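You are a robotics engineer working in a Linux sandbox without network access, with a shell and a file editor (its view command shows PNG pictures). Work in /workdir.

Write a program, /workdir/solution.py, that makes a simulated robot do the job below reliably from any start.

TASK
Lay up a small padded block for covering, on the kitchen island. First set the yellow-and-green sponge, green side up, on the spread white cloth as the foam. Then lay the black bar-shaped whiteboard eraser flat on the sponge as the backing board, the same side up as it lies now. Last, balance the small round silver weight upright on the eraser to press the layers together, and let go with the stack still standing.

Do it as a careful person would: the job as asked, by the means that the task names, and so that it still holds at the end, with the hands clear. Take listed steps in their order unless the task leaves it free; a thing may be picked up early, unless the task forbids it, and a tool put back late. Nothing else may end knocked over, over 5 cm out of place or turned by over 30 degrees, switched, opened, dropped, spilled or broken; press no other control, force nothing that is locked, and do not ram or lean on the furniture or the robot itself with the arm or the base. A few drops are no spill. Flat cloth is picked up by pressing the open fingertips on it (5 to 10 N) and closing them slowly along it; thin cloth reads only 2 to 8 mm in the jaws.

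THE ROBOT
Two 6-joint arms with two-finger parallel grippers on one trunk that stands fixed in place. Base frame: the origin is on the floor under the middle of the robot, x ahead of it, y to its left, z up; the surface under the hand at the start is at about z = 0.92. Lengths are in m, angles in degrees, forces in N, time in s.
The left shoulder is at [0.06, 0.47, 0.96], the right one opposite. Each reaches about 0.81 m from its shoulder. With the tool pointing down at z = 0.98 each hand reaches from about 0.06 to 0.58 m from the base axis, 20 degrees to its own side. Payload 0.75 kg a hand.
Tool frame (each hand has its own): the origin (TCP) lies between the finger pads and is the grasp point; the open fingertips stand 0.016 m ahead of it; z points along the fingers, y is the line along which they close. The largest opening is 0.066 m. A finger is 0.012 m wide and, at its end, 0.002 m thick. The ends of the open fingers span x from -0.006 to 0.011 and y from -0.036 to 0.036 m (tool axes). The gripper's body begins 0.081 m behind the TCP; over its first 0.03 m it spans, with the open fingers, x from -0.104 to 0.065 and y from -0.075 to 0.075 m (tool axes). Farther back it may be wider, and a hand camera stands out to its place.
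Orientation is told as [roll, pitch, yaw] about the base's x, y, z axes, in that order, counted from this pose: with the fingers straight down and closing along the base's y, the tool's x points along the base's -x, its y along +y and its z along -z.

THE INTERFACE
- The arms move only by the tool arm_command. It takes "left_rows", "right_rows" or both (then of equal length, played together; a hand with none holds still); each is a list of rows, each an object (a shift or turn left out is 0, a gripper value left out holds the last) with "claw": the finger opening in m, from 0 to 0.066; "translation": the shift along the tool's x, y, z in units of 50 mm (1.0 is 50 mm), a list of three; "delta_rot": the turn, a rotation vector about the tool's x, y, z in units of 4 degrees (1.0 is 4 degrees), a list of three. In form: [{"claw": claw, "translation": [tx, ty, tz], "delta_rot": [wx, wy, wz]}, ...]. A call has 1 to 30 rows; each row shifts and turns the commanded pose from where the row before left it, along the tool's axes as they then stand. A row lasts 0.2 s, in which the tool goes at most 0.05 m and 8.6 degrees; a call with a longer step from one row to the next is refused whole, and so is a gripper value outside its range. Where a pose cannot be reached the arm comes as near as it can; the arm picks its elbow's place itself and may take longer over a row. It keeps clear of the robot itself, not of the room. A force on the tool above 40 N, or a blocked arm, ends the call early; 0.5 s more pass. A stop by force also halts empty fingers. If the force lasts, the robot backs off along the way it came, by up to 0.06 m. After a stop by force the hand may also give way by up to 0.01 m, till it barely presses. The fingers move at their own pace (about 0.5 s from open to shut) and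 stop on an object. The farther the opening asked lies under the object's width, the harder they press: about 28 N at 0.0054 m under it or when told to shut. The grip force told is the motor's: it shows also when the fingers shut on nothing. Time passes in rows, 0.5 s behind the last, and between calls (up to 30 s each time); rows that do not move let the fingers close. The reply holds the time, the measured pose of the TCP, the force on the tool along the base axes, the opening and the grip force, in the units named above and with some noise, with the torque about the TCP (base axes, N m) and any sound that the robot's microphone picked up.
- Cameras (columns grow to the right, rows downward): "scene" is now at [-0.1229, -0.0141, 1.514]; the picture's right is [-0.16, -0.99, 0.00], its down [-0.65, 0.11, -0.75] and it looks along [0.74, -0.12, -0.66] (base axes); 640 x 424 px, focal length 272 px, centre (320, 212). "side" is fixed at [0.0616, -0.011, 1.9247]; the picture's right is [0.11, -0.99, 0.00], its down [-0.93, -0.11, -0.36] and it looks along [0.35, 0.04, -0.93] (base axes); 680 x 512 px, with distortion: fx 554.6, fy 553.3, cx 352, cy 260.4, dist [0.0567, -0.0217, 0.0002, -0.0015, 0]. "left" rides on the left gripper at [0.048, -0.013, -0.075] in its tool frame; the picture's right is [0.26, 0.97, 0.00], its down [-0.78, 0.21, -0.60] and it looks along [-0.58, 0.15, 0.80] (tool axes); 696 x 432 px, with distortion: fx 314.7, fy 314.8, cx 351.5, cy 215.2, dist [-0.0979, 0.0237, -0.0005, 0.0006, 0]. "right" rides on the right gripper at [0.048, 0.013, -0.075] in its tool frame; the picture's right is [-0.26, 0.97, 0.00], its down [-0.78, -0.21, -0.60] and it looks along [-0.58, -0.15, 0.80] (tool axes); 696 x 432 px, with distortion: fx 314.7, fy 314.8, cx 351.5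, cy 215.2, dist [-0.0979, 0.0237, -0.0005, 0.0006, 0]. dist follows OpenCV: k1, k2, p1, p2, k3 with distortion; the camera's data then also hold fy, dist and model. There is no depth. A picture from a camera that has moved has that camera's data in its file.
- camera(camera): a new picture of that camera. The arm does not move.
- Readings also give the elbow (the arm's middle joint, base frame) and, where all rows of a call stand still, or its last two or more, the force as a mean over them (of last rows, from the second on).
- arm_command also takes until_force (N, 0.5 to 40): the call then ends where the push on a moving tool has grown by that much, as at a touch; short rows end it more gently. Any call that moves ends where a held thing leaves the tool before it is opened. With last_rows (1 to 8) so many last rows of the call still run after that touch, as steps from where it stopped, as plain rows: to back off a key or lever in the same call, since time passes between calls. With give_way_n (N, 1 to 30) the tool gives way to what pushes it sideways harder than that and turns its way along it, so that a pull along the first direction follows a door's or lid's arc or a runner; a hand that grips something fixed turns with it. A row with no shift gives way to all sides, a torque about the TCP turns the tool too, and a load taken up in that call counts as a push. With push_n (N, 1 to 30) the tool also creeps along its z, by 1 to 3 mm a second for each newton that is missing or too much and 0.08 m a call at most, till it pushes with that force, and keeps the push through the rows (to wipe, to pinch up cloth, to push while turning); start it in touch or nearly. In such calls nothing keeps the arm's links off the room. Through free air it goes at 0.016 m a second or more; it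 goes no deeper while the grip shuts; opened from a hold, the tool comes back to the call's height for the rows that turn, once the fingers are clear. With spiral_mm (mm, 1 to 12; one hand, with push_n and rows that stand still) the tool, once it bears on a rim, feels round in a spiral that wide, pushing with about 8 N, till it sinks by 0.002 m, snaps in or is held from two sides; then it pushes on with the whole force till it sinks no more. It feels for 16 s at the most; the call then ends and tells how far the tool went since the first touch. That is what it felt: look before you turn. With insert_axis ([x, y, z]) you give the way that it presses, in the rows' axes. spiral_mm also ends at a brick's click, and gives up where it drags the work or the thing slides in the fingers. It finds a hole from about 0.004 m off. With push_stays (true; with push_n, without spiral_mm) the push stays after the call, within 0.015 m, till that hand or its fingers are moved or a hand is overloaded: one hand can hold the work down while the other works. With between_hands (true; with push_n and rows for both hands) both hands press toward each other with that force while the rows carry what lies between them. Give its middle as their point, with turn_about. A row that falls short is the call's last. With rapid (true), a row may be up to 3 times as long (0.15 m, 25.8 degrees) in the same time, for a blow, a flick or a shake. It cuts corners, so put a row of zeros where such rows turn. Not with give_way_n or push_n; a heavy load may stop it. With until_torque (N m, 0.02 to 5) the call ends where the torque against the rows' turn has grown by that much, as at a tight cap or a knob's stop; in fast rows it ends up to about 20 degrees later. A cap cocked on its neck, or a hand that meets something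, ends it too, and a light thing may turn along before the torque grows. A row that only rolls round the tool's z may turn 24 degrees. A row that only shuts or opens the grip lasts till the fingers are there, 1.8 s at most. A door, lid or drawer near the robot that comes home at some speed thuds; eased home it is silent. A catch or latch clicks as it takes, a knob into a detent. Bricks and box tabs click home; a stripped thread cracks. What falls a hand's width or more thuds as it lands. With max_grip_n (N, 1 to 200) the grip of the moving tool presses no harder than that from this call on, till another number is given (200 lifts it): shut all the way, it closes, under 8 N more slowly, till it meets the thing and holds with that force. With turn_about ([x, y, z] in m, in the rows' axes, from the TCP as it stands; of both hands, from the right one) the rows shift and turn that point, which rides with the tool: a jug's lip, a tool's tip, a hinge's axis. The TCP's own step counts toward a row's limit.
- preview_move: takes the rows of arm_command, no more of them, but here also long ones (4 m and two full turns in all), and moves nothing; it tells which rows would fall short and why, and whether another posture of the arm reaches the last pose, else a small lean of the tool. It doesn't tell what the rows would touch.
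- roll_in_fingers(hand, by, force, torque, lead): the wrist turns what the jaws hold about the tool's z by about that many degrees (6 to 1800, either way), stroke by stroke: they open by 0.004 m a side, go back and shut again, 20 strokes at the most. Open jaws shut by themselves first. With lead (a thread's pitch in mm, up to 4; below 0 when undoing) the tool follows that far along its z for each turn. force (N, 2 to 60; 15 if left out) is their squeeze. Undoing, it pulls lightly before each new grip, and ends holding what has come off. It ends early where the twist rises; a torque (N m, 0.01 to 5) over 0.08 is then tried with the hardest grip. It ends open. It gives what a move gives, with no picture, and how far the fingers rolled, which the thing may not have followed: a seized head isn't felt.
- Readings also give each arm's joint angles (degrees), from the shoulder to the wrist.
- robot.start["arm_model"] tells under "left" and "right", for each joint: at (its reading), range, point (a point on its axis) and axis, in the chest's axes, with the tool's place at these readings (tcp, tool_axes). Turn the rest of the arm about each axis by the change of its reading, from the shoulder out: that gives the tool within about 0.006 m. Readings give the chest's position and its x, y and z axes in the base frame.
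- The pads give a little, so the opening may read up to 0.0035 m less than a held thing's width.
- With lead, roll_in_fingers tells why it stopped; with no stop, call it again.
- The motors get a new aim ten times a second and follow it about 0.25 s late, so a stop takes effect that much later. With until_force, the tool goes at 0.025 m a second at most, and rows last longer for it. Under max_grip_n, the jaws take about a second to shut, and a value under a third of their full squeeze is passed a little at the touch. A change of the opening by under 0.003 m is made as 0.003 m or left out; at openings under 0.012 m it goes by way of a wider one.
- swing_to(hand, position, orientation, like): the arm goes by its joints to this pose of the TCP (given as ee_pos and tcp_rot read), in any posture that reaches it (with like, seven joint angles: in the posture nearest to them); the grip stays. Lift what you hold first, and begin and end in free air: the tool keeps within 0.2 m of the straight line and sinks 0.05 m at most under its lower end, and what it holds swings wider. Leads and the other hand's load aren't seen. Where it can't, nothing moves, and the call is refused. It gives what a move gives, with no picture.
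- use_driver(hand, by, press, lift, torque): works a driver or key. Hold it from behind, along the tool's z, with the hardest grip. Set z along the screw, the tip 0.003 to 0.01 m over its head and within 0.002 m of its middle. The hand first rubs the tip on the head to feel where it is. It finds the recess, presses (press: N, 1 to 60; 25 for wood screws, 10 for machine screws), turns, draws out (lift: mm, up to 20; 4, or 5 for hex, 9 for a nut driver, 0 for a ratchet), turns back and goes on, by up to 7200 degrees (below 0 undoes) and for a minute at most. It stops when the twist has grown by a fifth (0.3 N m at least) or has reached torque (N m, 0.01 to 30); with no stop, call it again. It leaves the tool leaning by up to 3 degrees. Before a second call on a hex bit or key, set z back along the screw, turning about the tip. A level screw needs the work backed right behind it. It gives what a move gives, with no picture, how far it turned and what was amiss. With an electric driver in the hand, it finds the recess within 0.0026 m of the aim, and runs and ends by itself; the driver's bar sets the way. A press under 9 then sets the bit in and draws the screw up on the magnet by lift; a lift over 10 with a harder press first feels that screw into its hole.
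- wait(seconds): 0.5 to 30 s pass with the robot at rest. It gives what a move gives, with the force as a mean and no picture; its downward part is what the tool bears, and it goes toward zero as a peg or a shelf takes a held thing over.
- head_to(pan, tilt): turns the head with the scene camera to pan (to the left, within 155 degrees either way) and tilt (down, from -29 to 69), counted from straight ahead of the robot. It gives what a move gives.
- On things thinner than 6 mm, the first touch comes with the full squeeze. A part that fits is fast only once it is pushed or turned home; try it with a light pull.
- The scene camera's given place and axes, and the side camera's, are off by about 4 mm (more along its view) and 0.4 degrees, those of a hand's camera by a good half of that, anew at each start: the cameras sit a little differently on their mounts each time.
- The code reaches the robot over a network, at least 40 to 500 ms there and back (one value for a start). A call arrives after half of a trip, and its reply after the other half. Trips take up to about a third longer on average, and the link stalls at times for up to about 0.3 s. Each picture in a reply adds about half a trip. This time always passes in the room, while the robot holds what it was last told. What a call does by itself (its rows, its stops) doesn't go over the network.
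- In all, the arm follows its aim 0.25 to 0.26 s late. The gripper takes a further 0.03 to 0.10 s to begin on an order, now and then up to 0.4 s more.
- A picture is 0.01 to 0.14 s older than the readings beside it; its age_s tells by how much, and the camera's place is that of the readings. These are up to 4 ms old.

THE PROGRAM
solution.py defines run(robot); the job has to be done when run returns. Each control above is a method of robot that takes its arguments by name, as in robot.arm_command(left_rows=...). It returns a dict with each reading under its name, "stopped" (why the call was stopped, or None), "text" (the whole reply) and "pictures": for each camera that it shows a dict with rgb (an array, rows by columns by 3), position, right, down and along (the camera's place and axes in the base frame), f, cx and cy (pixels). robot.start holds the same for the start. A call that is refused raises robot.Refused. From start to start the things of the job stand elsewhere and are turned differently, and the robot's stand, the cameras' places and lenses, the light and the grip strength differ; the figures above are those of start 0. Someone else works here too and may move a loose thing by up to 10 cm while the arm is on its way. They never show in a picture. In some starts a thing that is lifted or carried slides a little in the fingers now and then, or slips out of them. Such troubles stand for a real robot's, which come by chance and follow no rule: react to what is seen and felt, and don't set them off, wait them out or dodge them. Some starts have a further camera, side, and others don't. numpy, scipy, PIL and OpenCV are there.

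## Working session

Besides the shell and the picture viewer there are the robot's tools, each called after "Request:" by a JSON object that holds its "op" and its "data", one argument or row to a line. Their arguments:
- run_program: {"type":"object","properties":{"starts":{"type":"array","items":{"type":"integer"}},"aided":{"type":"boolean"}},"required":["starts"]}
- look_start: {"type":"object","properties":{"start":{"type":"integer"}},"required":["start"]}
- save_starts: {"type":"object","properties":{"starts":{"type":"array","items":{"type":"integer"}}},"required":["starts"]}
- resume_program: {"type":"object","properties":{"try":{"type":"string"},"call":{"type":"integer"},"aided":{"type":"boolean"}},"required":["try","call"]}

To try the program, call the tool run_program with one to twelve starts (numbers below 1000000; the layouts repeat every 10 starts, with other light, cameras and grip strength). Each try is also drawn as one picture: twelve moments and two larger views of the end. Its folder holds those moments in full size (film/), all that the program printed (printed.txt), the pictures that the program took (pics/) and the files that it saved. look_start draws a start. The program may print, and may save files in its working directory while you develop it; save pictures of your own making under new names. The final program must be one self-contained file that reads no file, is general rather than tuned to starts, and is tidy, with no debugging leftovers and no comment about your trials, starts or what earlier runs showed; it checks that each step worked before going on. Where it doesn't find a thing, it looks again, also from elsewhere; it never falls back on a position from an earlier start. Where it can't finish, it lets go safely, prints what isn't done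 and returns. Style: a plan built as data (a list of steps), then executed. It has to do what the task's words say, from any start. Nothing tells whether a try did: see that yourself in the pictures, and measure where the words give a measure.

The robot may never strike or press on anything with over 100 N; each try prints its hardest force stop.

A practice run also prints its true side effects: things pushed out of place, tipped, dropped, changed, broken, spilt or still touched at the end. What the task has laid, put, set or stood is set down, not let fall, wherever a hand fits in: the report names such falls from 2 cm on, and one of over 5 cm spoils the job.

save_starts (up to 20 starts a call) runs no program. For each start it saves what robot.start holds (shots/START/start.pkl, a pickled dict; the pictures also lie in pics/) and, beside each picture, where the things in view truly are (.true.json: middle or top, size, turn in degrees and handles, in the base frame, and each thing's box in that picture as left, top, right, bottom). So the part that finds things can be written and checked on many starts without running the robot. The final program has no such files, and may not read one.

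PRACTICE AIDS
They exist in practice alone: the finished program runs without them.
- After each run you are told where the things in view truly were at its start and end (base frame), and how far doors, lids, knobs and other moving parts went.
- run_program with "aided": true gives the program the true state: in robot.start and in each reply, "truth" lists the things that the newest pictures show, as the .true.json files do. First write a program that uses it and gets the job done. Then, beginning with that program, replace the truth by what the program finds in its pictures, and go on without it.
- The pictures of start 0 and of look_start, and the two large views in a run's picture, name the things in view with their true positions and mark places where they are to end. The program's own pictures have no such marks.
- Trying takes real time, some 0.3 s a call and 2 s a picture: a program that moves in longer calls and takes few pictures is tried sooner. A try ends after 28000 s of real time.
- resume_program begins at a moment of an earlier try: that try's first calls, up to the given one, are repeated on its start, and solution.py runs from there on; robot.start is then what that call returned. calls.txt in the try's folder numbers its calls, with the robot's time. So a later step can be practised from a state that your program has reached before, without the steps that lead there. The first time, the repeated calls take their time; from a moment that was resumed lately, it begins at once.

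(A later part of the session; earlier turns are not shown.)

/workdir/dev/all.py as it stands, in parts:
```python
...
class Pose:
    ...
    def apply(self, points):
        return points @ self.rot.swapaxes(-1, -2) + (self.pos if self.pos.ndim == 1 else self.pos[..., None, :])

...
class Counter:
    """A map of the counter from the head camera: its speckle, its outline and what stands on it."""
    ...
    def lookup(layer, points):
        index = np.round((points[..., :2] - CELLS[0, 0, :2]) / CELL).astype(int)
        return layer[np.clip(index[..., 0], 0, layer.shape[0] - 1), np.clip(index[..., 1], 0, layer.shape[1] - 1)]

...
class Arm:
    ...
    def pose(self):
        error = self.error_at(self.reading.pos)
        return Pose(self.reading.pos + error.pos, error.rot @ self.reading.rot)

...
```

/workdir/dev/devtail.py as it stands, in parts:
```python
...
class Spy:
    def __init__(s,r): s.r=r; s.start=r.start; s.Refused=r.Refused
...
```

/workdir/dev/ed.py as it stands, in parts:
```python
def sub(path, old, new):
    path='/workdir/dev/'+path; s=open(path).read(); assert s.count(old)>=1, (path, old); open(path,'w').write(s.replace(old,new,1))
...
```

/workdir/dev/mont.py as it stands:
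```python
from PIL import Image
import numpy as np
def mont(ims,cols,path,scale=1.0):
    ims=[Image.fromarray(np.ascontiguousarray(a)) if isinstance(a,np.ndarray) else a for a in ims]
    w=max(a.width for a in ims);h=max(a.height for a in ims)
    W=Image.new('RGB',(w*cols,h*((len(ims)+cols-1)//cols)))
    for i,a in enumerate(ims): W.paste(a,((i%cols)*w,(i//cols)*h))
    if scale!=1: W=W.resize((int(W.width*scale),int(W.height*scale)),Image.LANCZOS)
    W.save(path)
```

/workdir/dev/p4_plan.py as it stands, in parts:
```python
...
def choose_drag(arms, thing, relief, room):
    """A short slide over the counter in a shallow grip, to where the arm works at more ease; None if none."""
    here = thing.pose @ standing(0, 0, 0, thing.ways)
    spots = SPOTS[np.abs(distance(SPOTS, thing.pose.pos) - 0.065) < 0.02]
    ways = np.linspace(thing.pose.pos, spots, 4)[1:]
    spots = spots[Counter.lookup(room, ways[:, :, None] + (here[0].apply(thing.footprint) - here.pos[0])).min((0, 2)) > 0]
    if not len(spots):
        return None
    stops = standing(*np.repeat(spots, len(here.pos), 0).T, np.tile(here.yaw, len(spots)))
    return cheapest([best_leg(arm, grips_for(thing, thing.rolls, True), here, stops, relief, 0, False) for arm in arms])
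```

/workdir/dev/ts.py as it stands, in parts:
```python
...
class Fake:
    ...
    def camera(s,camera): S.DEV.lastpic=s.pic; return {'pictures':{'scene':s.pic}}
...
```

```bash
cd /workdir; cat dev/build.sh dev/ed.py dev/drop_hook.py dev/off_hook.py dev/sum.sh; cat dev/devtail.py; ls; ls tries 2>/dev/null | tail -5
```

```text
#!/bin/bash
# dev build keeps #DEV lines; "final" strips them
cd /workdir
cat dev/p[0-9]_*.py > dev/all.py
if [ "$1" = final ]; then grep -v '#DEV' dev/all.py > solution.py; elif [ "$1" = dev ]; then cat dev/all.py dev/devtail.py > solution.py; fi
def sub(path, old, new):
    path='/workdir/dev/'+path; s=open(path).read(); assert s.count(old)>=1, (path, old); open(path,'w').write(s.replace(old,new,1))
def cut(path, a, b, new):
    path='/workdir/dev/'+path; s=open(path).read(); i=s.index(a); j=s.index(b,i); open(path,'w').write(s[:i]+new+s[j:])

# put the weight on the cloth once, as if it had been dropped there
_move=Job.move
def _hooked(self, thing, support=None):
    if thing.name=='weight' and support and not getattr(self,'hooked',0):
        goals,costs=self.goals(thing,support)
        leg=choose_leg(self.arms,thing,goals,costs,self.scene.relief(thing),self.scene.room(thing),self.scene.snags(thing))
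        if leg and leg.final:
            rng=np.random.default_rng(int(abs(thing.pose.pos[0])*1e7)%1000)
            cl,sp=self.things['cloth'],self.things['sponge']
            pts=cl.pose.apply(np.c_[rng.uniform(-0.08,0.08,(300,2)),np.zeros(300)]); pts=pts[sp.beyond(pts)>0.024]
            to=thing.pose.pos-sp.pose.pos
            pts=pts[np.cos(bearing(pts-sp.pose.pos)-bearing(to))>-0.2]
            for p in pts[:20]:
                leg=choose_leg(self.arms,thing,standing(p[0],p[1],cl.top,np.radians(np.arange(0,360,30))),np.zeros(12),self.scene.relief(thing),self.scene.room(thing),self.scene.snags(thing))
                if leg and leg.final:
                    self.hooked=1; DEV.leg(thing,leg); DEV.say('HOOK beyond',sp.beyond(p)*1000)
                    self.take(thing,leg); self.put(thing,leg,None); thing.pose=None
                    return
    return _move(self,thing,support)
Job.move=_hooked
MOST_MOVES=9

# lay the eraser off the sponge's middle once, to exercise the second try
_goals=Job.goals
def _off(thing, support, seen=[]):
    poses,costs=_goals(thing,support)
    if thing.name=='eraser' and not getattr(thing,'was_put',0):
        sign=1 if int(abs(support.pose.pos[0])*1e7)%2 else -1
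        poses=poses.shifted(support.pose.rot@np.array([0.024*sign,0.006,0]))
    return poses,costs
Job.goals=staticmethod(_off)
_put=Job.put
def _put2(self,thing,leg,support):
    _put(self,thing,leg,support)
    if support: thing.was_put=1; DEV.say('HOOK put',thing.name,(support.pose.inverse()@thing.pose).pos*1000)
Job.put=_put2
#!/bin/bash
# one summary per run: legs, setbacks, grips
for r in /workdir/runs/$1*; do echo "== $(basename $r)"; grep -E 'LEG|PRINT|HOOK|^gap|Traceback' $r/dev.txt | sed -E 's/yaw\/roll\/tilt//; s/ +/ /g; s/offset.*after//' | cut -c1-${2:-100}; done


import pickle, traceback
np.set_printoptions(precision=1,suppress=True,linewidth=200)
class Dev:
    n=0; log=[]; lines=[]; truth={}
    def say(s,*a):
        s.lines.append(' '.join(str(x) for x in a))
    def entry(s,sc,v,**k):
        s.n+=1
        s.log.append(dict(n=s.n,pic=s.lastpic,camera=(v.camera.pos,v.camera.rot),things={t.name:(t.pose.pos,t.pose.rot) for t in sc.things if t.pose},truth=dict(s.truth),clear=np.packbits(v.clear>0),marks=[],**k))
    def head(s,sc,v):
        s.entry(sc,v,side='head',colour=sc.counter.colour); s.say(f'#{s.n} head',sc.head_look)
    def view(s,sc,arm,v):
        s.entry(sc,v,tool=(arm.pose.pos,arm.pose.rot),gap=arm.gap,side=arm.side,held=arm.held and arm.held.name,colour=arm.stone_colour)
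        s.say(f'#{s.n} {arm.side} reg',getattr(v,'quality',None),'err',arm.error.pos*1000,np.degrees(vector_of(arm.error.rot)),'bend',round(np.degrees(joints_for(arm.side,arm.reading)[2])),'gap',arm.gap)
    def mark(s,th,v,p,ok):
        if s.log and p is not None: s.log[-1]['marks'].append((v.project(p.apply(th.outline(v,p)[0])),ok))
    def held(s,arm,th,v,seen):
        s.say('   held',th.name,getattr(th,'last',None),seen and f'{(th.pose.inverse()@seen).pos*1000} {np.degrees(vector_of(th.pose.rot.T@seen.rot))}')
        s.mark(th,v,seen or getattr(th,"lastpose",None),seen is not None)
    def found(s,how,th,v,p):
        t=s.truth.get({'cloth':'dish cloth','eraser':'whiteboard eraser','weight':'napkin weight'}.get(th.name,th.name))
        s.say('  ',how,th.name,getattr(th,'last',None),p and f'{p.pos*1000} {np.degrees(p.yaw):.0f}','dt',p and t and (p.pos-t['centre'])[:2]*1000, getattr(th,'scores','') if how=='search' else '')
        s.mark(th,v,p or getattr(th,'lastpose',None),p is not None)
    def miss(s,arm,m): s.say('   miss',m[:3]*1000,round(float(np.degrees(m[3])),1))
    def leg(s,th,leg):
        st=stance_of(leg.arm.side,leg.source@leg.grip); en=stance_of(leg.arm.side,leg.target@leg.grip)
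        t=f'LEG {th.name} {'stack' if leg.final else 'shift'} {leg.arm.side} cost {leg.cost:.2f} yaw/roll/tilt {np.degrees(st[3:])} -> {np.degrees(en[3:])} to {leg.target.pos*1000}'
        s.say(t)
DEV=Dev()
class Spy:
    def __init__(s,r): s.r=r; s.start=r.start; s.Refused=r.Refused
    def __getattr__(s,k):
        f=getattr(s.r,k)
        def g(**a):
            out=f(**a)
            if k=='camera':
                DEV.lastpic=out['pictures'][a['camera']]
                DEV.truth.update({t['name']:t for t in out.get('truth') or []})
            if out.get('stopped'): DEV.say('STOPPED',out['stopped'])
            return out
        return g
_run=run; _print=print
def print(*a): DEV.say('PRINT',*a); _print(*a)
def run(robot):
    try: _run(Spy(robot))
    except Exception: print(traceback.format_exc()[-700:])
    finally:
        open('dev.txt','w').write('\n'.join(l for l in DEV.lines if not l.startswith('PRINT LEG')))
        pickle.dump(DEV.log,open('log.pkl','wb'))
dev
dump.py
pics
runs
shots
solution.py
start0
```

```bash
cd /workdir/dev; python - <<'E'
from ed import *
sub('p4_plan.py','''    ways = np.linspace(thing.pose.pos, spots, 4)[1:]
    spots = spots[Counter.lookup(room, ways[:, :, None] + (here[0].apply(thing.footprint) - here.pos[0])).min((0, 2)) > 0]
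''','''    swept = np.linspace(0, spots - thing.pose.pos, 4)[1:, :, None] + thing.pose.apply(thing.footprint)
    spots = spots[Counter.lookup(room, swept).min((0, 2)) > 0]
''')
sub('devtail.py','''    def __init__(s,r): s.r=r; s.start=r.start; s.Refused=r.Refused
''','''    def __init__(s,r):
        s.r=r; s.start=r.start; s.Refused=r.Refused
        if not all(k in (s.start.get('pictures') or {}) for k in ('left','right')):
            s.start=dict(r.wait(seconds=0.5)); s.start['pictures']={k:r.camera(camera=k)['pictures'][k] for k in ('left','right')}
''')
E
cd ..; dev/build.sh dev; python -c "import solution"; dev/sum.sh 043_start120 140 | head -20; dev/sum.sh 044_start114 140 | tail -20; wc -l runs/043_start120/calls.txt runs/044_start114/calls.txt; tail -30 runs/043_start120/calls.txt | cut -c1-150
```

```text
== 043_start120
LEG sponge stack right cost 0.14 [ 19.1 0. -10. ] -> [ 32.9 0. -10. ] to [ 529.6 -136.6 924.9]
gap 0.0374 3.1  [-0.6 0.3 -2.7]
LEG eraser stack right cost 0.91 [-111.4 0. -25. ] -> [-17.7 -0. -25. ] to [ 531.4 -136.7 956.2]
gap 0.0292 25.9  [ 0.6 -0.3 -1.8]
LEG weight shift left cost 3.18 [ -8.4 0. -35. ] -> [ -8.7 0. -35. ] to [390. 30. 920.]
PRINT Looking again: the weight is not where it was
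LEG weight shift left cost 8.41 [ 7.5 0. -55. ] -> [ 18.8 0. -55. ] to [390. 30. 920.]
PRINT Looking again: the left hand does not settle at the weight
PRINT Looking again: neither arm can bring the weight to its place
PRINT Looking again: neither arm can bring the weight to its place
PRINT Looking again: neither arm can bring the weight to its place
PRINT Looking again: neither arm can bring the weight to its place
PRINT Looking again: neither arm can bring the weight to its place
PRINT Looking again: neither arm can bring the weight to its place
PRINT Looking again: neither arm can bring the weight to its place
PRINT Looking again: neither arm can bring the weight to its place
PRINT Looking again: neither arm can bring the weight to its place
PRINT Looking again: neither arm can bring the weight to its place
PRINT Looking again: neither arm can bring the weight to its place
== 044_start114
PRINT 0 carries ['T:weight is not where it was>0', 'x']
 273 runs/043_start120/calls.txt
   9 runs/044_start114/calls.txt
 282 total
244 425.0 s camera
245 428.2 s arm_command
246 428.3 s camera
247 433.6 s arm_command
248 435.2 s head_to
249 435.4 s camera
250 437.3 s head_to
251 437.5 s camera
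252 439.3 s head_to
253 439.5 s camera
254 443.5 s arm_command
255 443.7 s camera
256 446.7 s arm_command
257 446.9 s camera
258 450.0 s arm_command
259 450.2 s camera
260 455.4 s arm_command
261 457.0 s head_to
262 457.2 s camera
263 459.1 s head_to
264 459.3 s camera
265 461.1 s head_to
266 461.3 s camera
267 465.3 s arm_command
268 465.5 s camera
269 468.6 s arm_command
270 468.8 s camera
271 471.9 s arm_command
272 472.1 s camera
273 477.6 s arm_command
```

```bash
cd /workdir; sed -n 50,110p runs/043_start120/calls.txt | awk '{printf "%s:%s ", $1, $4}'; echo; cat runs/044_start114/calls.txt; grep -n -A12 'LEG weight' runs/043_start120/dev.txt | head -50 | cut -c1-170; ls runs/043_start120
```

```text
50:arm_command 51:camera 52:arm_command 53:camera 54:arm_command 55:camera 56:arm_command 57:camera 58:arm_command 59:camera 60:arm_command 61:camera 62:arm_command 63:camera 64:arm_command 65:arm_command 66:camera 67:camera 68:head_to 69:camera 70:head_to 71:camera 72:arm_command 73:camera 74:arm_command 75:camera 76:arm_command 77:camera 78:arm_command 79:head_to 80:camera 81:head_to 82:camera 83:head_to 84:camera 85:arm_command 86:camera 87:arm_command 88:camera 89:arm_command 90:camera 91:arm_command 92:head_to 93:camera 94:head_to 95:camera 96:head_to 97:camera 98:arm_command 99:camera 100:arm_command 101:camera 102:arm_command 103:camera 104:arm_command 105:head_to 106:camera 107:head_to 108:camera 109:head_to 110:camera 
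1 4.7 s arm_command
2 7.7 s arm_command
3 9.2 s head_to
4 9.6 s camera
5 11.2 s camera
6 17.1 s arm_command
7 17.4 s camera
8 23.3 s arm_command
9 23.5 s camera
63:LEG weight shift left cost 3.18 yaw/roll/tilt [ -8.4   0.  -35. ] -> [ -8.7   0.  -35. ] to [390.  30. 920.]
64-#21 left reg (180, 204) err [ 2.4 -2.9  5.4] [-3.9 -2.7  3. ] bend 50 gap 0.0659
65-   confirm weight (0.85, 0.88, 1.0) [589.7  60.3 920. ] -45 dt [ 1.7 -2.7] 
66-#22 left reg (175, 205) err [ 1.8 -3.2  5.3] [-3.9 -2.7  3. ] bend 41 gap 0.0659
67-   confirm weight (0.0, 0.01, 1.0) None dt None 
68-   search weight (0.0, 0.01, 1.0) None dt None 0.47
69-   lingers 0.01 1.0
70-PRINT Looking again: the weight is not where it was
71-#23 head 0
72-   confirm cloth (0.94, 0.88, 0.64) [ 530.6 -135.5  919.9] 6 dt [ 7.6 -4.5] 
73-   confirm sponge (0.86, 0.97, 0.17) [ 531.6 -139.7  924.9] 20 dt [ 3.6 -6.7] 
74-   confirm eraser (1.0, 0.96, 1.0) [ 535.4 -137.1  955.6] 18 dt [ 6.4 -3.1] 
75-   search weight (0.72, 0.6) [672.  28. 920.] 0 dt [-7. -4.] 0.78
76:LEG weight shift left cost 8.41 yaw/roll/tilt [  7.5   0.  -55. ] -> [ 18.8   0.  -55. ] to [390.  30. 920.]
77-#24 left reg (154, 194) err [-0.8 -2.7  5.9] [-4.4 -2.9  2. ] bend 37 gap 0.0659
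78-   confirm weight (0.78, 0.68, 1.0) [681.3  28.9 919.9] -30 dt [ 2.3 -3.1] 
79-#25 left reg (136, 199) err [-1.  -2.3  5.5] [-4.5 -2.8  1.8] bend 24 gap 0.0659
80-   confirm weight (0.78, 0.68, 1.0) None dt None 
81-   search weight (0.78, 0.68, 1.0) None dt None 0.51
82-   lingers 0.59 1.0
83-   miss [-1.2  2.  -0.1] 0.5
84-#26 left reg (36, 56) err [-2.7 -2.3  4.8] [-4.9 -2.6  1.5] bend 12 gap 0.0659
85-   confirm weight (0.78, 0.68, 1.0) None dt None 
86-   lingers 0.51 1.0
87-   miss [-5.8  1.4  1.2] 0.4
88-#27 left reg (35, 52) err [-2.8 -1.8  5.4] [-4.7 -2.7  1.6] bend 13 gap 0.0659
calls.txt
dev.txt
film
film.png
log.pkl
pics
printed.txt
solution.py
```

Request:
{"op": "resume_program", "data": {
  "try": "043_start120",
  "call": 65,
  "aided": true
}}

```text
start 120: the program ran to its end; ended at 237 s after 59 calls; force stops 0; side effects: none; picture: runs/045_start120/film.png
truly, at the start (base frame, m): sponge middle [0.491, -0.319, 0.936]; dish cloth middle [0.523, -0.132, 0.923], its own corners [[0.41, -0.043, 0.924], [0.431, -0.239, 0.923], [0.629, -0.218, 0.923], [0.607, -0.022, 0.923]], 100% lying open; whiteboard eraser middle [0.37, -0.307, 0.933], turned -72.0 degrees; napkin weight middle [0.588, 0.063, 0.933], turned -139.0 degrees; squeezed lime wedge middle [0.537, -0.57, 0.952], turned -90.0 degrees; squeezed lime wedge middle [0.567, -0.63, 0.952], turned -40.0 degrees; butcher block board middle [0.497, -0.695, 0.932], turned -90.0 degrees; squeezed lime wedge middle [0.537, -0.69, 0.952], turned 10.0 degrees
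truly, at the end (base frame, m): sponge middle [0.528, -0.133, 0.941]; dish cloth middle [0.523, -0.131, 0.923], its own corners [[0.411, -0.042, 0.924], [0.432, -0.238, 0.923], [0.63, -0.217, 0.923], [0.608, -0.021, 0.923]], 100% lying open; whiteboard eraser middle [0.529, -0.134, 0.97], turned 20.0 degrees; napkin weight middle [0.533, -0.133, 0.996], turned 176.0 degrees; butcher block board middle [0.497, -0.695, 0.932], turned -90.0 degrees; squeezed lime wedge middle [0.537, -0.57, 0.952], turned -90.0 degrees; squeezed lime wedge middle [0.537, -0.69, 0.952], turned 10.0 degrees; squeezed lime wedge middle [0.567, -0.63, 0.952], turned -40.0 degrees
Done: the stack stands, and the hands are clear.
```

```bash
cd /workdir; cut -c1-150 runs/045_start120/dev.txt | grep -v -E 'confirm (cloth|sponge|eraser)' | head -90
```

```text
#1 head 0
   search cloth (0.94, 0.69, 0.84) [ 530.5 -135.5  919.9] 6 dt [ 7.5 -4.5] 0.77
   search sponge (0.73, 0.86, 0.32) [ 534.5 -138.7  924.9] 19 dt [ 6.5 -5.7] 0.3
   search eraser (1.0, 0.96, 1.0) [ 534.9 -136.9  955.9] 18 dt [ 5.9 -2.9] 0.92
   search weight (0.74, 0.6) [672.  28. 920.] 0 dt [-7. -4.] 0.75
LEG? 8.2
LEG weight shift left cost 4.99 yaw/roll/tilt [  7.7   0.  -60. ] -> [  7.7   0.  -60. ] to [630.  60. 920.]
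#2 left reg (144, 184) err [-0.9 -0.7  5.4] [-4.8 -2.8  1.4] bend 46 gap 0.0659
   confirm weight (0.76, 0.64, 0.74) [681.5  29.1 920. ] -30 dt [ 2.5 -2.9] 
#3 left reg (122, 195) err [-1.2 -1.   5.4] [-4.8 -2.7  1.5] bend 34 gap 0.0659
   confirm weight (0.76, 0.64, 0.74) None dt None 
   search weight (0.64, 0.56, 1.0) [683.8  28.1 919.7] 0 dt [ 4.8 -3.9] 0.48
   miss [-2.2 -1.2  1.9] 0.1
#4 left reg (142, 203) err [-2.6 -1.7  5.8] [-4.7 -2.7  1.5] bend 22 gap 0.0659
   confirm weight (0.64, 0.56, 1.0) None dt None 
   lingers 0.5 1.0
   miss [-0.9 -0.7  0.4] 0.1
gap 0.0328 drag
gap 0.032 dragged
#5 head 0
   confirm weight (0.85, 0.5) [630.  60. 920.] -30 dt [ 1. -2.] 
LEG weight shift left cost 4.69 yaw/roll/tilt [  7.4   0.  -50. ] -> [ -9.6   0.  -50. ] to [390.  30. 920.]
#6 left reg (171, 194) err [-0.4 -3.1  4.5] [-4.4 -2.9  2.1] bend 53 gap 0.0659
   confirm weight (0.69, 0.74, 1.0) [629.4  58.7 920.1] -30 dt [ 0.4 -3.3] 
#7 left reg (94, 142) err [-1.  -2.4  5. ] [-4.5 -2.8  2.3] bend 49 gap 0.0659
   confirm weight (0.69, 0.74, 1.0) None dt None 
   search weight (0.68, 0.56, 1.0) [631.5  58.  919.8] 0 dt [ 2.5 -4. ] 0.5
   miss [-1.9  1.7 -2.3] 0.4
#8 left reg None err [-1.  -2.4  5. ] [-4.5 -2.8  2.3] bend 41 gap 0.0659
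   confirm weight (0.68, 0.56, 1.0) None dt None 
   lingers 0.6 1.0
   miss [ 1.  -0.4  0.4] 0.3
gap 0.0385 25.7 offset [ 0.4 -0.2 -0.2] after [ 0.7  0.1 -0.3]
#9 left reg (26, 38) err [ 0.4 -1.5  5.2] [-4.6 -1.8  1.9] bend 44 gap 0.0385
#10 left reg (181, 183) err [1.2 3.  7.1] [-3.5 -2.4  4.2] bend 93 gap 0.0385
   miss [ 1.3  4.3 14.6] 0.0
#11 left reg (106, 106) err [1.1 4.9 6. ] [-3.1 -2.   4.7] bend 94 gap 0.0385
   miss [-0.5  1.2  0.7] 0.0
#12 left reg (65, 66) err [1.  5.1 5.8] [-3.2 -1.9  4.7] bend 94 gap 0.0652
   confirm weight (0.68, 0.56, 1.0) None dt None 
#13 left reg (218, 220) err [1.6 2.3 7.3] [-3.6 -2.3  4.1] bend 97 gap 0.0655
   confirm weight (0.89, 0.67, 1.0) [388.7  34.4 920.1] -59 dt [ 1.7 -2.6] 
#14 head 0
   confirm weight (0.83, 0.65) [388.7  34.4 920. ] -59 dt [ 1.7 -2.6] 
LEG weight stack right cost 0.47 yaw/roll/tilt [-13.3   0.  -25. ] -> [-20.2   0.  -25. ] to [ 534.9 -136.9  981.9]
#15 right reg (109, 110) err [-0.6  0.2  1.2] [-0.4 -0.3  4.8] bend 56 gap 0.0659
   confirm weight (0.96, 0.94, 1.0) [388.9  34.  920.3] 46 dt [ 1.9 -3. ] 
#16 right reg (107, 108) err [-0.9 -0.4  0.3] [-0.1 -0.1  4.7] bend 53 gap 0.0659
   confirm weight (0.97, 0.92, 1.0) [388.7  33.8 920.4] 46 dt [ 1.7 -3.2] 
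   miss [-1.2 -1.5 -2.7] 0.7
#17 right reg (69, 70) err [-1.  -1.3 -0. ] [-0.2 -0.2  4.6] bend 52 gap 0.0659
   confirm weight (0.88, 0.81, 1.0) [388.8  33.8 920.2] 46 dt [ 1.8 -3.2] 
   miss [ 0.9 -0.2  2.5] 0.5
gap 0.0385 26.4 offset [ 2.4  0.  -0.6] after [ 3.  -2.6 -0.7]
#18 right reg (43, 46) err [-1.  -1.1  0.6] [-0.2 -0.1  4.6] bend 53 gap 0.0385
#19 right reg (148, 180) err [-0.1 -3.   1.6] [ 0.1 -0.   5.4] bend 44 gap 0.0385
   miss [ 1.1  0.3 25.4] 0.0
#20 right reg (134, 160) err [-0.2 -3.   1.5] [ 0.1 -0.   5.2] bend 47 gap 0.0385
   miss [ 0.4 -0.8 15.1] 0.0
#21 right reg (111, 132) err [-0.4 -3.1  1.5] [ 0.  -0.   5.2] bend 50 gap 0.0385
   miss [0.7 0.  2.5] 0.0
#22 right reg (100, 122) err [-0.4 -3.4  1.3] [ 0.  -0.   5.1] bend 50 gap 0.0655
   confirm weight (0.62, 0.73, 1.0) [ 540.8 -135.6  982.1] 20 dt [ 7.8 -2.6] 
#23 right reg (180, 220) err [-0.7 -2.6  1.4] [0.1 0.1 5.4] bend 49 gap 0.0655
   confirm weight (0.56, 0.87, 1.0) None dt None 
#24 head 0
   confirm weight (0.9, 0.8) [ 535.1 -136.4  982.3] 20 dt [ 2.1 -3.4] 
PRINT Done: the stack stands, and the hands are clear.
```

Request:
{"op": "run_program", "data": {
  "starts": [114,110,125,122,112,113,106,100,35,120],
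  "aided": true
}}

```text
start 114: the program ran to its end; ended at 184 s after 90 calls; force stops 0; side effects: none; picture: runs/046_start114/film.png
truly, at the start (base frame, m): sponge middle [0.645, -0.267, 0.936]; dish cloth middle [0.523, -0.082, 0.923], its own corners [[0.41, 0.007, 0.924], [0.431, -0.189, 0.923], [0.629, -0.168, 0.923], [0.607, 0.028, 0.923]], 100% lying open; whiteboard eraser middle [0.514, -0.249, 0.933], turned 118.0 degrees; napkin weight middle [0.669, 0.148, 0.933], turned 73.0 degrees; butcher block board middle [0.593, -0.645, 0.932], turned -90.0 degrees
truly, at the end (base frame, m): sponge middle [0.53, -0.084, 0.941]; dish cloth middle [0.523, -0.082, 0.923], its own corners [[0.41, 0.007, 0.924], [0.431, -0.189, 0.923], [0.629, -0.168, 0.923], [0.607, 0.028, 0.923]], 100% lying open; whiteboard eraser middle [0.529, -0.083, 0.97], turned 55.0 degrees; napkin weight middle [0.529, -0.084, 0.996], turned 37.0 degrees; butcher block board middle [0.593, -0.645, 0.932], turned -90.0 degrees; squeezed lime wedge middle [0.633, -0.64, 0.952], turned 10.0 degrees; squeezed lime wedge middle [0.633, -0.52, 0.952], turned -90.0 degrees; squeezed lime wedge middle [0.663, -0.58, 0.952], turned -40.0 degrees
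Done: the stack stands, and the hands are clear.

start 110: the program ran to its end; ended at 147 s after 90 calls; force stops 0; side effects: none; picture: runs/046_start110/film.png
truly, at the start (base frame, m): sponge middle [0.491, -0.319, 0.936]; dish cloth middle [0.523, -0.132, 0.923], its own corners [[0.41, -0.043, 0.924], [0.431, -0.239, 0.923], [0.629, -0.218, 0.923], [0.607, -0.022, 0.923]], 100% lying open; whiteboard eraser middle [0.37, -0.307, 0.933], turned -72.0 degrees; napkin weight middle [0.588, 0.063, 0.933], turned -139.0 degrees; squeezed lime wedge middle [0.537, -0.57, 0.952], turned -90.0 degrees; squeezed lime wedge middle [0.567, -0.63, 0.952], turned -40.0 degrees; butcher block board middle [0.497, -0.695, 0.932], turned -90.0 degrees
truly, at the end (base frame, m): sponge middle [0.529, -0.131, 0.941]; dish cloth middle [0.523, -0.132, 0.923], its own corners [[0.41, -0.043, 0.924], [0.431, -0.239, 0.923], [0.629, -0.218, 0.923], [0.607, -0.022, 0.923]], 100% lying open; whiteboard eraser middle [0.533, -0.131, 0.97], turned 21.0 degrees; napkin weight middle [0.534, -0.128, 0.996], turned -177.0 degrees; butcher block board middle [0.497, -0.695, 0.932], turned -90.0 degrees; squeezed lime wedge middle [0.537, -0.57, 0.952], turned -90.0 degrees; squeezed lime wedge middle [0.537, -0.69, 0.952], turned 10.0 degrees; squeezed lime wedge middle [0.567, -0.63, 0.952], turned -40.0 degrees
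Done: the stack stands, and the hands are clear.

start 125: the program ran to its end; ended at 174 s after 92 calls; force stops 0; side effects: none; picture: runs/046_start125/film.png
truly, at the start (base frame, m): sponge middle [0.486, -0.102, 0.936]; dish cloth middle [0.523, 0.118, 0.923], its own corners [[0.41, 0.207, 0.924], [0.431, 0.011, 0.923], [0.629, 0.032, 0.923], [0.607, 0.228, 0.923]], 100% lying open; whiteboard eraser middle [0.334, -0.087, 0.933], turned -107.0 degrees; napkin weight middle [0.373, 0.166, 0.933], turned -56.0 degrees; butcher block board middle [0.402, -0.445, 0.932], turned -90.0 degrees; squeezed lime wedge middle [0.442, -0.44, 0.952], turned 10.0 degrees; squeezed lime wedge middle [0.472, -0.38, 0.952], turned -40.0 degrees; squeezed lime wedge middle [0.442, -0.32, 0.952], turned -90.0 degrees
truly, at the end (base frame, m): sponge middle [0.527, 0.117, 0.941]; dish cloth middle [0.532, 0.119, 0.923], its own corners [[0.417, 0.205, 0.924], [0.444, 0.009, 0.923], [0.641, 0.036, 0.923], [0.613, 0.231, 0.923]], 100% lying open; whiteboard eraser middle [0.538, 0.108, 0.969], turned -38.0 degrees; napkin weight middle [0.539, 0.107, 0.996], turned -48.0 degrees; butcher block board middle [0.402, -0.445, 0.932], turned -90.0 degrees; squeezed lime wedge middle [0.442, -0.44, 0.952], turned 10.0 degrees; squeezed lime wedge middle [0.472, -0.38, 0.952], turned -40.0 degrees; squeezed lime wedge middle [0.442, -0.32, 0.952], turned -90.0 degrees
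truly, parts that move: island top drawer slides from 0 (shut) to 450 (open) mm: 0 at the start, 0 to 0 on the way, 0 at the end
Looking again: the eraser has slipped out of the fingers
Done: the stack stands, and the hands are clear.

start 122: the program ran to its end; ended at 222 s after 107 calls; force stops 0; side effects: none; picture: runs/046_start122/film.png
truly, at the start (base frame, m): sponge middle [0.692, -0.238, 0.936]; dish cloth middle [0.523, -0.082, 0.923], its own corners [[0.41, 0.007, 0.924], [0.431, -0.189, 0.923], [0.629, -0.168, 0.923], [0.607, 0.028, 0.923]], 100% lying open; whiteboard eraser middle [0.41, -0.315, 0.933], turned -113.0 degrees; napkin weight middle [0.685, 0.109, 0.933], turned -160.0 degrees; squeezed lime wedge middle [0.647, -0.52, 0.952], turned -90.0 degrees
truly, at the end (base frame, m): sponge middle [0.526, -0.086, 0.941]; dish cloth middle [0.523, -0.082, 0.923], its own corners [[0.41, 0.007, 0.924], [0.431, -0.189, 0.923], [0.629, -0.168, 0.923], [0.607, 0.028, 0.923]], 100% lying open; whiteboard eraser middle [0.523, -0.084, 0.97], turned -125.0 degrees; napkin weight middle [0.525, -0.086, 0.996], turned 155.0 degrees; butcher block board middle [0.607, -0.645, 0.932], turned -90.0 degrees; squeezed lime wedge middle [0.647, -0.64, 0.952], turned 10.0 degrees; squeezed lime wedge middle [0.647, -0.52, 0.952], turned -90.0 degrees; squeezed lime wedge middle [0.677, -0.58, 0.952], turned -40.0 degrees
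Looking again: the weight has been moved
Looking again: the weight has slipped out of the fingers
Done: the stack stands, and the hands are clear.

start 112: the program ran to its end; ended at 1202 s after 524 calls; force stops 0; side effects: none; picture: runs/046_start112/film.png
truly, at the start (base frame, m): sponge middle [0.692, -0.238, 0.936]; dish cloth middle [0.523, -0.082, 0.923], its own corners [[0.41, 0.007, 0.924], [0.431, -0.189, 0.923], [0.629, -0.168, 0.923], [0.607, 0.028, 0.923]], 100% lying open; whiteboard eraser middle [0.41, -0.315, 0.933], turned -113.0 degrees; napkin weight middle [0.685, 0.109, 0.933], turned -160.0 degrees
truly, at the end (base frame, m): sponge middle [0.593, -0.126, 0.941]; dish cloth middle [0.568, -0.102, 0.923], its own corners [[0.448, -0.024, 0.924], [0.487, -0.216, 0.923], [0.679, -0.173, 0.923], [0.643, 0.013, 0.923]], 100% lying open; whiteboard eraser middle [0.587, -0.112, 0.969], turned -131.0 degrees; napkin weight middle [0.593, -0.107, 0.996], turned 161.0 degrees; butcher block board middle [0.607, -0.645, 0.932], turned -90.0 degrees; squeezed lime wedge middle [0.647, -0.64, 0.952], turned 10.0 degrees; squeezed lime wedge middle [0.647, -0.52, 0.952], turned -90.0 degrees; squeezed lime wedge middle [0.677, -0.58, 0.952], turned -40.0 degrees
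Looking again: the sponge is not where it was
Looking again: the weight is not where it was
Looking again: the sponge is nowhere to be seen
Looking again: the sponge is nowhere to be seen
Looking again: the sponge is nowhere to be seen
Looking again: the sponge is nowhere to be seen
Looking again: the sponge is nowhere to be seen
Looking again: the sponge is nowhere to be seen
Looking again: the sponge is nowhere to be seen
Looking again: the sponge is nowhere to be seen
Looking again: the sponge is nowhere to be seen
Looking again: the sponge is nowhere to be seen
Looking again: the sponge is nowhere to be seen
Looking again: the sponge is nowhere to be seen
Looking again: the sponge is nowhere to be seen
Looking again: the sponge is nowhere to be seen
Not done: set the sponge, green side up, on the cloth; lay the eraser flat on the sponge; balance the weight upright on the eraser

start 113: the program ran to its end; ended at 168 s after 83 calls; force stops 0; side effects: none; picture: runs/046_start113/film.png
truly, at the start (base frame, m): sponge middle [0.629, -0.312, 0.936]; dish cloth middle [0.523, -0.082, 0.923], its own corners [[0.41, 0.007, 0.924], [0.431, -0.189, 0.923], [0.629, -0.168, 0.923], [0.607, 0.028, 0.923]], 100% lying open; whiteboard eraser middle [0.503, -0.324, 0.933], turned -147.0 degrees; napkin weight middle [0.526, 0.094, 0.933], turned -55.0 degrees; squeezed lime wedge middle [0.673, -0.52, 0.952], turned -90.0 degrees; butcher block board middle [0.633, -0.645, 0.932], turned -90.0 degrees; squeezed lime wedge middle [0.703, -0.58, 0.952], turned -40.0 degrees; squeezed lime wedge middle [0.673, -0.64, 0.952], turned 10.0 degrees
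truly, at the end (base frame, m): sponge middle [0.525, -0.081, 0.941]; dish cloth middle [0.523, -0.082, 0.923], its own corners [[0.41, 0.007, 0.924], [0.431, -0.189, 0.923], [0.629, -0.168, 0.923], [0.607, 0.028, 0.923]], 100% lying open; whiteboard eraser middle [0.527, -0.081, 0.97], turned -153.0 degrees; napkin weight middle [0.527, -0.079, 0.996], turned -58.0 degrees; butcher block board middle [0.633, -0.645, 0.932], turned -90.0 degrees; squeezed lime wedge middle [0.673, -0.64, 0.952], turned 10.0 degrees
Looking again: the weight has slipped out of the fingers
Done: the stack stands, and the hands are clear.

start 106: the program ran to its end; ended at 263 s after 112 calls; force stops 0; side effects: none; picture: runs/046_start106/film.png
truly, at the start (base frame, m): sponge middle [0.604, -0.29, 0.936]; dish cloth middle [0.523, -0.082, 0.923], its own corners [[0.41, 0.007, 0.924], [0.431, -0.189, 0.923], [0.629, -0.168, 0.923], [0.607, 0.028, 0.923]], 100% lying open; whiteboard eraser middle [0.303, -0.203, 0.933], turned 148.0 degrees; napkin weight middle [0.621, 0.067, 0.933], turned 21.0 degrees; squeezed lime wedge middle [0.551, -0.52, 0.952], turned -90.0 degrees; squeezed lime wedge middle [0.581, -0.58, 0.952], turned -40.0 degrees; butcher block board middle [0.511, -0.645, 0.932], turned -90.0 degrees; squeezed lime wedge middle [0.551, -0.64, 0.952], turned 10.0 degrees
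truly, at the end (base frame, m): sponge middle [0.534, -0.08, 0.941]; dish cloth middle [0.531, -0.078, 0.923], its own corners [[0.418, 0.01, 0.924], [0.44, -0.185, 0.923], [0.637, -0.163, 0.923], [0.615, 0.033, 0.923]], 100% lying open; whiteboard eraser middle [0.532, -0.078, 0.97], turned 57.0 degrees; napkin weight middle [0.534, -0.074, 0.996], turned 2.0 degrees; butcher block board middle [0.511, -0.645, 0.932], turned -90.0 degrees; squeezed lime wedge middle [0.551, -0.64, 0.952], turned 10.0 degrees; squeezed lime wedge middle [0.551, -0.52, 0.952], turned -90.0 degrees; squeezed lime wedge middle [0.581, -0.58, 0.952], turned -40.0 degrees
Looking again: the eraser has slid in the fingers
Looking again: the weight has been moved
Done: the stack stands, and the hands are clear.

start 100: the program ran to its end; ended at 330 s after 201 calls; force stops 0; side effects: none; picture: runs/046_start100/film.png
truly, at the start (base frame, m): sponge middle [0.491, -0.319, 0.936]; dish cloth middle [0.523, -0.132, 0.923], its own corners [[0.41, -0.043, 0.924], [0.431, -0.239, 0.923], [0.629, -0.218, 0.923], [0.607, -0.022, 0.923]], 100% lying open; whiteboard eraser middle [0.37, -0.307, 0.933], turned -72.0 degrees; napkin weight middle [0.588, 0.063, 0.933], turned -139.0 degrees; squeezed lime wedge middle [0.537, -0.57, 0.952], turned -90.0 degrees; butcher block board middle [0.497, -0.695, 0.932], turned -90.0 degrees
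truly, at the end (base frame, m): sponge middle [0.532, -0.257, 0.941]; dish cloth middle [0.526, -0.255, 0.923], its own corners [[0.422, -0.154, 0.924], [0.425, -0.348, 0.923], [0.623, -0.353, 0.923], [0.62, -0.156, 0.923]], 100% lying open; whiteboard eraser middle [0.528, -0.263, 0.969], turned 18.0 degrees; napkin weight middle [0.529, -0.263, 0.996], turned 175.0 degrees; butcher block board middle [0.497, -0.695, 0.932], turned -90.0 degrees; squeezed lime wedge middle [0.537, -0.57, 0.952], turned -90.0 degrees; squeezed lime wedge middle [0.537, -0.69, 0.952], turned 10.0 degrees; squeezed lime wedge middle [0.567, -0.63, 0.952], turned -40.0 degrees
Looking again: the sponge is not where it was
Looking again: the weight has slipped out of the fingers
Done: the stack stands, and the hands are clear.

start 35: the program ran to its end; ended at 200 s after 100 calls; force stops 0; side effects: none; picture: runs/046_start35/film.png
truly, at the start (base frame, m): sponge middle [0.486, -0.102, 0.936]; dish cloth middle [0.523, 0.118, 0.923], its own corners [[0.41, 0.207, 0.924], [0.431, 0.011, 0.923], [0.629, 0.032, 0.923], [0.607, 0.228, 0.923]], 100% lying open; whiteboard eraser middle [0.334, -0.087, 0.933], turned -107.0 degrees; napkin weight middle [0.373, 0.166, 0.933], turned -56.0 degrees; butcher block board middle [0.402, -0.445, 0.932], turned -90.0 degrees; squeezed lime wedge middle [0.442, -0.44, 0.952], turned 10.0 degrees; squeezed lime wedge middle [0.472, -0.38, 0.952], turned -40.0 degrees; squeezed lime wedge middle [0.442, -0.32, 0.952], turned -90.0 degrees
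truly, at the end (base frame, m): sponge middle [0.528, 0.121, 0.941]; dish cloth middle [0.525, 0.119, 0.923], its own corners [[0.413, 0.208, 0.924], [0.434, 0.013, 0.923], [0.631, 0.032, 0.923], [0.61, 0.229, 0.923]], 100% lying open; whiteboard eraser middle [0.528, 0.119, 0.97], turned -32.0 degrees; napkin weight middle [0.531, 0.118, 0.996], turned -33.0 degrees; butcher block board middle [0.402, -0.445, 0.932], turned -90.0 degrees; squeezed lime wedge middle [0.442, -0.44, 0.952], turned 10.0 degrees; squeezed lime wedge middle [0.472, -0.38, 0.952], turned -40.0 degrees; squeezed lime wedge middle [0.442, -0.32, 0.952], turned -90.0 degrees
truly, parts that move: island top drawer slides from 0 (shut) to 450 (open) mm: 0 at the start, 0 to 0 on the way, 0 at the end
Looking again: the weight has slipped out of the fingers
Done: the stack stands, and the hands are clear.

start 120: the program ran to its end; ended at 156 s after 86 calls; force stops 0; side effects: none; picture: runs/046_start120/film.png
truly, at the start (base frame, m): sponge middle [0.491, -0.319, 0.936]; dish cloth middle [0.523, -0.132, 0.923], its own corners [[0.41, -0.043, 0.924], [0.431, -0.239, 0.923], [0.629, -0.218, 0.923], [0.607, -0.022, 0.923]], 100% lying open; whiteboard eraser middle [0.37, -0.307, 0.933], turned -72.0 degrees; napkin weight middle [0.588, 0.063, 0.933], turned -139.0 degrees; squeezed lime wedge middle [0.537, -0.57, 0.952], turned -90.0 degrees; squeezed lime wedge middle [0.567, -0.63, 0.952], turned -40.0 degrees; butcher block board middle [0.497, -0.695, 0.932], turned -90.0 degrees; squeezed lime wedge middle [0.537, -0.69, 0.952], turned 10.0 degrees
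truly, at the end (base frame, m): sponge middle [0.528, -0.135, 0.941]; dish cloth middle [0.521, -0.132, 0.923], its own corners [[0.409, -0.043, 0.924], [0.432, -0.237, 0.923], [0.629, -0.216, 0.923], [0.604, -0.023, 0.923]], 100% lying open; whiteboard eraser middle [0.528, -0.135, 0.97], turned 21.0 degrees; napkin weight middle [0.531, -0.134, 0.996], turned -178.0 degrees; butcher block board middle [0.497, -0.695, 0.932], turned -90.0 degrees; squeezed lime wedge middle [0.537, -0.57, 0.952], turned -90.0 degrees; squeezed lime wedge middle [0.537, -0.69, 0.952], turned 10.0 degrees; squeezed lime wedge middle [0.567, -0.63, 0.952], turned -40.0 degrees
Done: the stack stands, and the hands are clear.
```

```bash
cd /workdir; dev/sum.sh 046_start112 130 | head -14; grep -n 'PRINT' runs/046_start112/dev.txt | head -4; awk '/LEG weight stack/{f=1} f' runs/046_start112/dev.txt | cut -c1-140 | head -70
```

```text
== 046_start112
LEG sponge stack right cost 0.95 [ 4.1 0. -30. ] -> [-37.3 0. -30. ] to [522. -75.7 924.9]
gap 0.0337 3.4  [ 2.2 -1.2 -0.1]
LEG eraser stack right cost 0.89 [ 53.7 -0. -30. ] -> [ 7.2 0. -30. ] to [535. -82.7 961.7]
gap 0.0292 22.5  [-0.7 0.2 -2.3]
PRINT Looking again: the sponge is not where it was
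LEG eraser stack right cost 0.43 [ 56.6 0. -29.9] -> [ 8.7 0.3 -30.4] to [ 584.8 -115.6 956. ]
LEG weight shift left cost 5.47 [ 0.3 0. -45. ] -> [-18.2 0. -45. ] to [450. 60. 920.]
PRINT Looking again: the weight is not where it was
LEG weight shift left cost 3.93 [ 4.1 0. -35. ] -> [-17.1 0. -35. ] to [450. 60. 920.]
gap 0.0388 27.8  [ 0.9 -2.9 -0.6]
LEG weight stack right cost 1.39 [ 7.8 0. -40. ] -> [ 15.2 0. -40. ] to [ 584.3 -103.3 981.9]
gap 0.0388 28.1  [ 1.7 -0.3 -0.7]
PRINT Looking again: the sponge is nowhere to be seen
56:PRINT Looking again: the sponge is not where it was
100:PRINT Looking again: the weight is not where it was
203:PRINT Looking again: the sponge is nowhere to be seen
219:PRINT Looking again: the sponge is nowhere to be seen
LEG weight stack right cost 1.39 yaw/roll/tilt [  7.8   0.  -40. ] -> [ 15.2   0.  -40. ] to [ 584.3 -103.3  981.9]
#64 right reg (160, 165) err [-0.5 -3.6 -2.9] [ 3.8  0.7 -1.2] bend 60 gap 0.066
   confirm weight (0.92, 0.92, 1.0) [450.5  59.9 920.4] 60 dt [-5.5  5.9] 
#65 right reg (113, 115) err [-0.5 -4.3 -2.5] [ 3.7  0.7 -1.3] bend 56 gap 0.066
   confirm weight (0.89, 0.88, 1.0) [450.4  60.1 920.3] 60 dt [-5.6  6.1] 
   miss [ 0.3 -1.4  3.1] 0.5
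#66 right reg (24, 24) err [-0.5 -5.6 -2.5] [ 3.6  0.9 -1.6] bend 53 gap 0.066
   confirm weight (0.89, 0.88, 1.0) None dt None 
   lingers 0.65 1.0
   miss [-0.1 -0.8  0.6] 0.4
gap 0.0388 28.1 offset [ 1.5 -1.2 -0.6] after [ 1.7 -0.3 -0.7]
#67 right reg (41, 41) err [-0.1 -4.8 -2.2] [ 3.6  0.6 -1.7] bend 55 gap 0.0388
#68 right reg (174, 177) err [-0.6  0.8 -0.1] [ 4.1  0.3 -0.7] bend 46 gap 0.0384
   confirm eraser (1.0, 1.0, 0.63) [ 584.3 -103.7  956.1] 47 dt [-2.7 11.3] 
   miss [-0.3  6.2 26.2] 0.0
#69 right reg (177, 182) err [-0.5  0.3 -0.6] [ 4.1  0.3 -0.8] bend 48 gap 0.0384
   confirm eraser (0.91, 1.0, 0.57) [ 583.8 -103.6  956.3] 47 dt [-3.2 11.4] 
   miss [ 1.2 -2.4 19. ] 0.0
#70 right reg (161, 168) err [-0.4  0.1 -0.2] [ 4.1  0.3 -0.8] bend 49 gap 0.0384
   confirm eraser (1.0, 1.0, 0.5) [ 583.2 -104.5  956.6] 47 dt [-3.8 10.5] 
   miss [ 1.8  0.2 12.1] 0.0
#71 right reg (144, 147) err [-0.3 -0.1  0.1] [ 4.1  0.4 -1.1] bend 51 gap 0.0384
   confirm eraser (1.0, 1.0, 0.41) [ 581.7 -106.5  953.6] 47 dt [-5.3  8.5] 
   miss [3.2 0.  1.8] 0.0
#72 right reg (144, 147) err [-0.4 -0.1  0.1] [ 4.1  0.3 -1.1] bend 51 gap 0.0384
   confirm eraser (1.0, 1.0, 0.4) [ 581.3 -105.9  953.5] 47 dt [-5.7  8.1] 
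   miss [3.  0.1 1.9] 0.0
#73 right reg (112, 119) err [-0.2 -0.7 -0.2] [ 4.1  0.3 -1. ] bend 52 gap 0.0656
   confirm weight (0.89, 0.88, 1.0) None dt None 
#74 right reg (213, 219) err [-0.6  1.9 -0.4] [ 4.1  0.3 -0.7] bend 53 gap 0.0656
   confirm weight (0.31, 0.94, 1.0) None dt None 
#75 head 0
   confirm cloth (0.81, 0.85, 0.69) [569.2 -96.6 919.9] 11 dt [1.2 5.4] 
   confirm sponge (0.0, 0.57, 0.01) None dt None 
   confirm eraser (0.98, 0.96, 0.49) [ 582.2 -104.8  956. ] 46 dt [-4.8  7.2] 
   confirm weight (0.88, 0.6) [ 583.7 -104.   979.5] 47 dt [-9.3  3. ] 
#76 head 1
   confirm sponge (0.32, 0.49, 0.02) None dt None 
#77 head 2
   confirm sponge (0.27, 0.51, 0.01) None dt None 
#78 left reg (153, 163) err [-11.2   4.3   0.2] [-2.2  2.2 -0.4] bend 82 gap 0.0656
#79 left reg (220, 220) err [-13.6   4.1   1.1] [-2.2  2.3 -0.7] bend 45 gap 0.0656
#80 left reg (212, 220) err [-12.5   7.   -0.3] [-1.9  2.5 -1.2] bend 6 gap 0.0656
#81 left reg (69, 75) err [-8.8  7.1 -0.2] [-2.1  2.3 -0.9] bend 28 gap 0.0656
#82 right reg (220, 220) err [-3.6 10.1 -2.8] [ 4.4  0.6 -0.3] bend 83 gap 0.0656
#83 right reg (220, 220) err [-3.2  6.2 -3.2] [3.8 0.8 0.3] bend 46 gap 0.0656
#84 right reg (212, 220) err [-2.6  4.2 -2.1] [3.6 0.7 1.7] bend 9 gap 0.0656
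#85 right reg (204, 220) err [-3.9  5.4 -1.3] [4.8 0.8 0.9] bend 28 gap 0.0656
PRINT Looking again: the sponge is nowhere to be seen
#86 head 0
   confirm cloth (0.83, 0.8, 0.74) [569.1 -96.3 919.9] 11 dt [1.1 5.7] 
   confirm eraser (0.0, 0.19, 0.93) None dt None 
   search eraser (0.78, 0.82, 0.36) [ 626.1 -109.3  925. ] 44 dt [39.1  2.7] 0.46
   confirm weight (0.98, 0.75) [ 628.3 -107.2  951. ] 44 dt [35.3 -0.2] 
#87 head 1
#88 head 2
#89 left reg (157, 168) err [-11.1   4.4   0.3] [-2.2  2.2 -0.4] bend 82 gap 0.0656
#90 left reg (220, 220) err [-13.5   4.1   1.1] [-2.2  2.3 -0.7] bend 45 gap 0.0656
#91 left reg (213, 220) err [-13.2   6.9  -1. ] [-1.8  2.5 -1.3] bend 2 gap 0.0656
#92 left reg (69, 77) err [-9.4  6.7 -0.8] [-2.1  2.2 -0.8] bend 27 gap 0.0656
#93 right reg (220, 220) err [-3.8 10.  -2.8] [ 4.4  0.6 -0.4] bend 83 gap 0.0656
#94 right reg (220, 220) err [-3.   6.2 -3.2] [3.8 0.8 0.3] bend 45 gap 0.0656
#95 right reg (212, 220) err [-2.9  3.9 -2. ] [3.7 0.7 1.7] bend 8 gap 0.0656
#96 right reg (201, 220) err [-3.9  5.5 -1.5] [4.8 0.8 1. ] bend 28 gap 0.0656
PRINT Looking again: the sponge is nowhere to be seen
#97 head 0
   confirm cloth (0.8, 0.77, 0.79) [569.1 -96.3 919.9] 11 dt [1.1 5.7] 
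   confirm eraser (0.95, 0.89, 0.5) [ 627.  -109.2  925. ] 45 dt [40.   2.8] 
   confirm weight (0.95, 0.75) [ 628.3 -107.2  951. ] 44 dt [35.3 -0.2] 
#98 head 1
```

```bash
cd /workdir; cat dev/sh.py; python dev/sh.py 046_start112 '[75,76,77,74]' 2 1.2; grep -n 'confirm sponge\|search sponge' runs/046_start112/dev.txt | cut -c1-110 | sed -n 8,30p
```

```text
import sys,glob,pickle,cv2,numpy as np; sys.path.insert(0,'/workdir/dev')
from mont import mont
run=sorted(glob.glob(f'/workdir/runs/*{sys.argv[1]}'))[-1]; log=pickle.load(open(run+'/log.pkl','rb'))
idx=eval(sys.argv[2]); cols=int(sys.argv[3]) if len(sys.argv)>3 else 4; sc=float(sys.argv[4]) if len(sys.argv)>4 else 0.55
ims=[]
for i in idx:
    if i>len(log): continue
    e=log[i-1 if i>0 else i]; a=e['pic']['rgb'].copy()
    for uv,ok in e['marks']:
        for u in uv: cv2.circle(a,(int(round(u[0])),int(round(u[1]))),1 if e['side']!='head' else 0,(255,0,0) if ok else (255,0,255),-1)
    cv2.putText(a,str(e['n']),(5,30),0,1,(255,255,0),2); ims.append(a)
mont(ims,cols,'/workdir/pics/m0.png',sc)
44:   confirm sponge (0.83, 1.0, 0.31) [530.8 -78.8 924.9] 47 dt [-5.2 10.2] 
48:   confirm sponge (0.94, 1.0, 0.1) [530.6 -78.8 925. ] 47 dt [-5.4 10.2] 
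52:   confirm sponge (0.0, 0.04, 0.17) None dt None 
54:   confirm sponge (0.0, 0.0, 0.32) None dt None 
60:   confirm sponge (0.94, 0.98, 1.0) [ 584.8 -115.6  925. ] 41 dt [2.8 5.4] 
65:   confirm sponge (0.83, 1.0, 0.22) [ 578.  -110.9  925. ] 49 dt [-4.  10.1] 
69:   confirm sponge (0.89, 1.0, 0.13) [ 577.4 -110.9  924.9] 49 dt [-4.6 10.1] 
73:   confirm sponge (0.72, 1.0, 0.11) [ 578.1 -112.2  925. ] 48 dt [-3.9  7.8] 
81:   confirm sponge (0.33, 0.38, 0.15) None dt None 
85:   confirm sponge (0.57, 0.48, 0.16) None dt None 
87:   confirm sponge (0.25, 0.27, 0.13) None dt None 
95:   search sponge (0.87, 0.98, 0.19) [ 584.  -116.8  925. ] 40 dt [-5.   7.2] 0.25
103:   confirm sponge (0.34, 0.52, 0.08) None dt None 
107:   confirm sponge (0.4, 0.39, 0.1) None dt None 
109:   confirm sponge (0.31, 0.44, 0.09) None dt None 
117:   search sponge (0.9, 0.96, 0.18) [ 584.  -117.   925.1] 40 dt [-5.  7.] 0.23
140:   confirm sponge (0.39, 0.52, 0.08) None dt None 
144:   confirm sponge (0.44, 0.43, 0.11) None dt None 
146:   confirm sponge (0.28, 0.49, 0.05) None dt None 
154:   search sponge (0.89, 0.97, 0.19) [ 584.  -116.9  925. ] 40 dt [-5.   7.1] 0.25
188:   confirm sponge (0.0, 0.57, 0.01) None dt None 
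192:   confirm sponge (0.32, 0.49, 0.02) None dt None 
194:   confirm sponge (0.27, 0.51, 0.01) None dt None 
```

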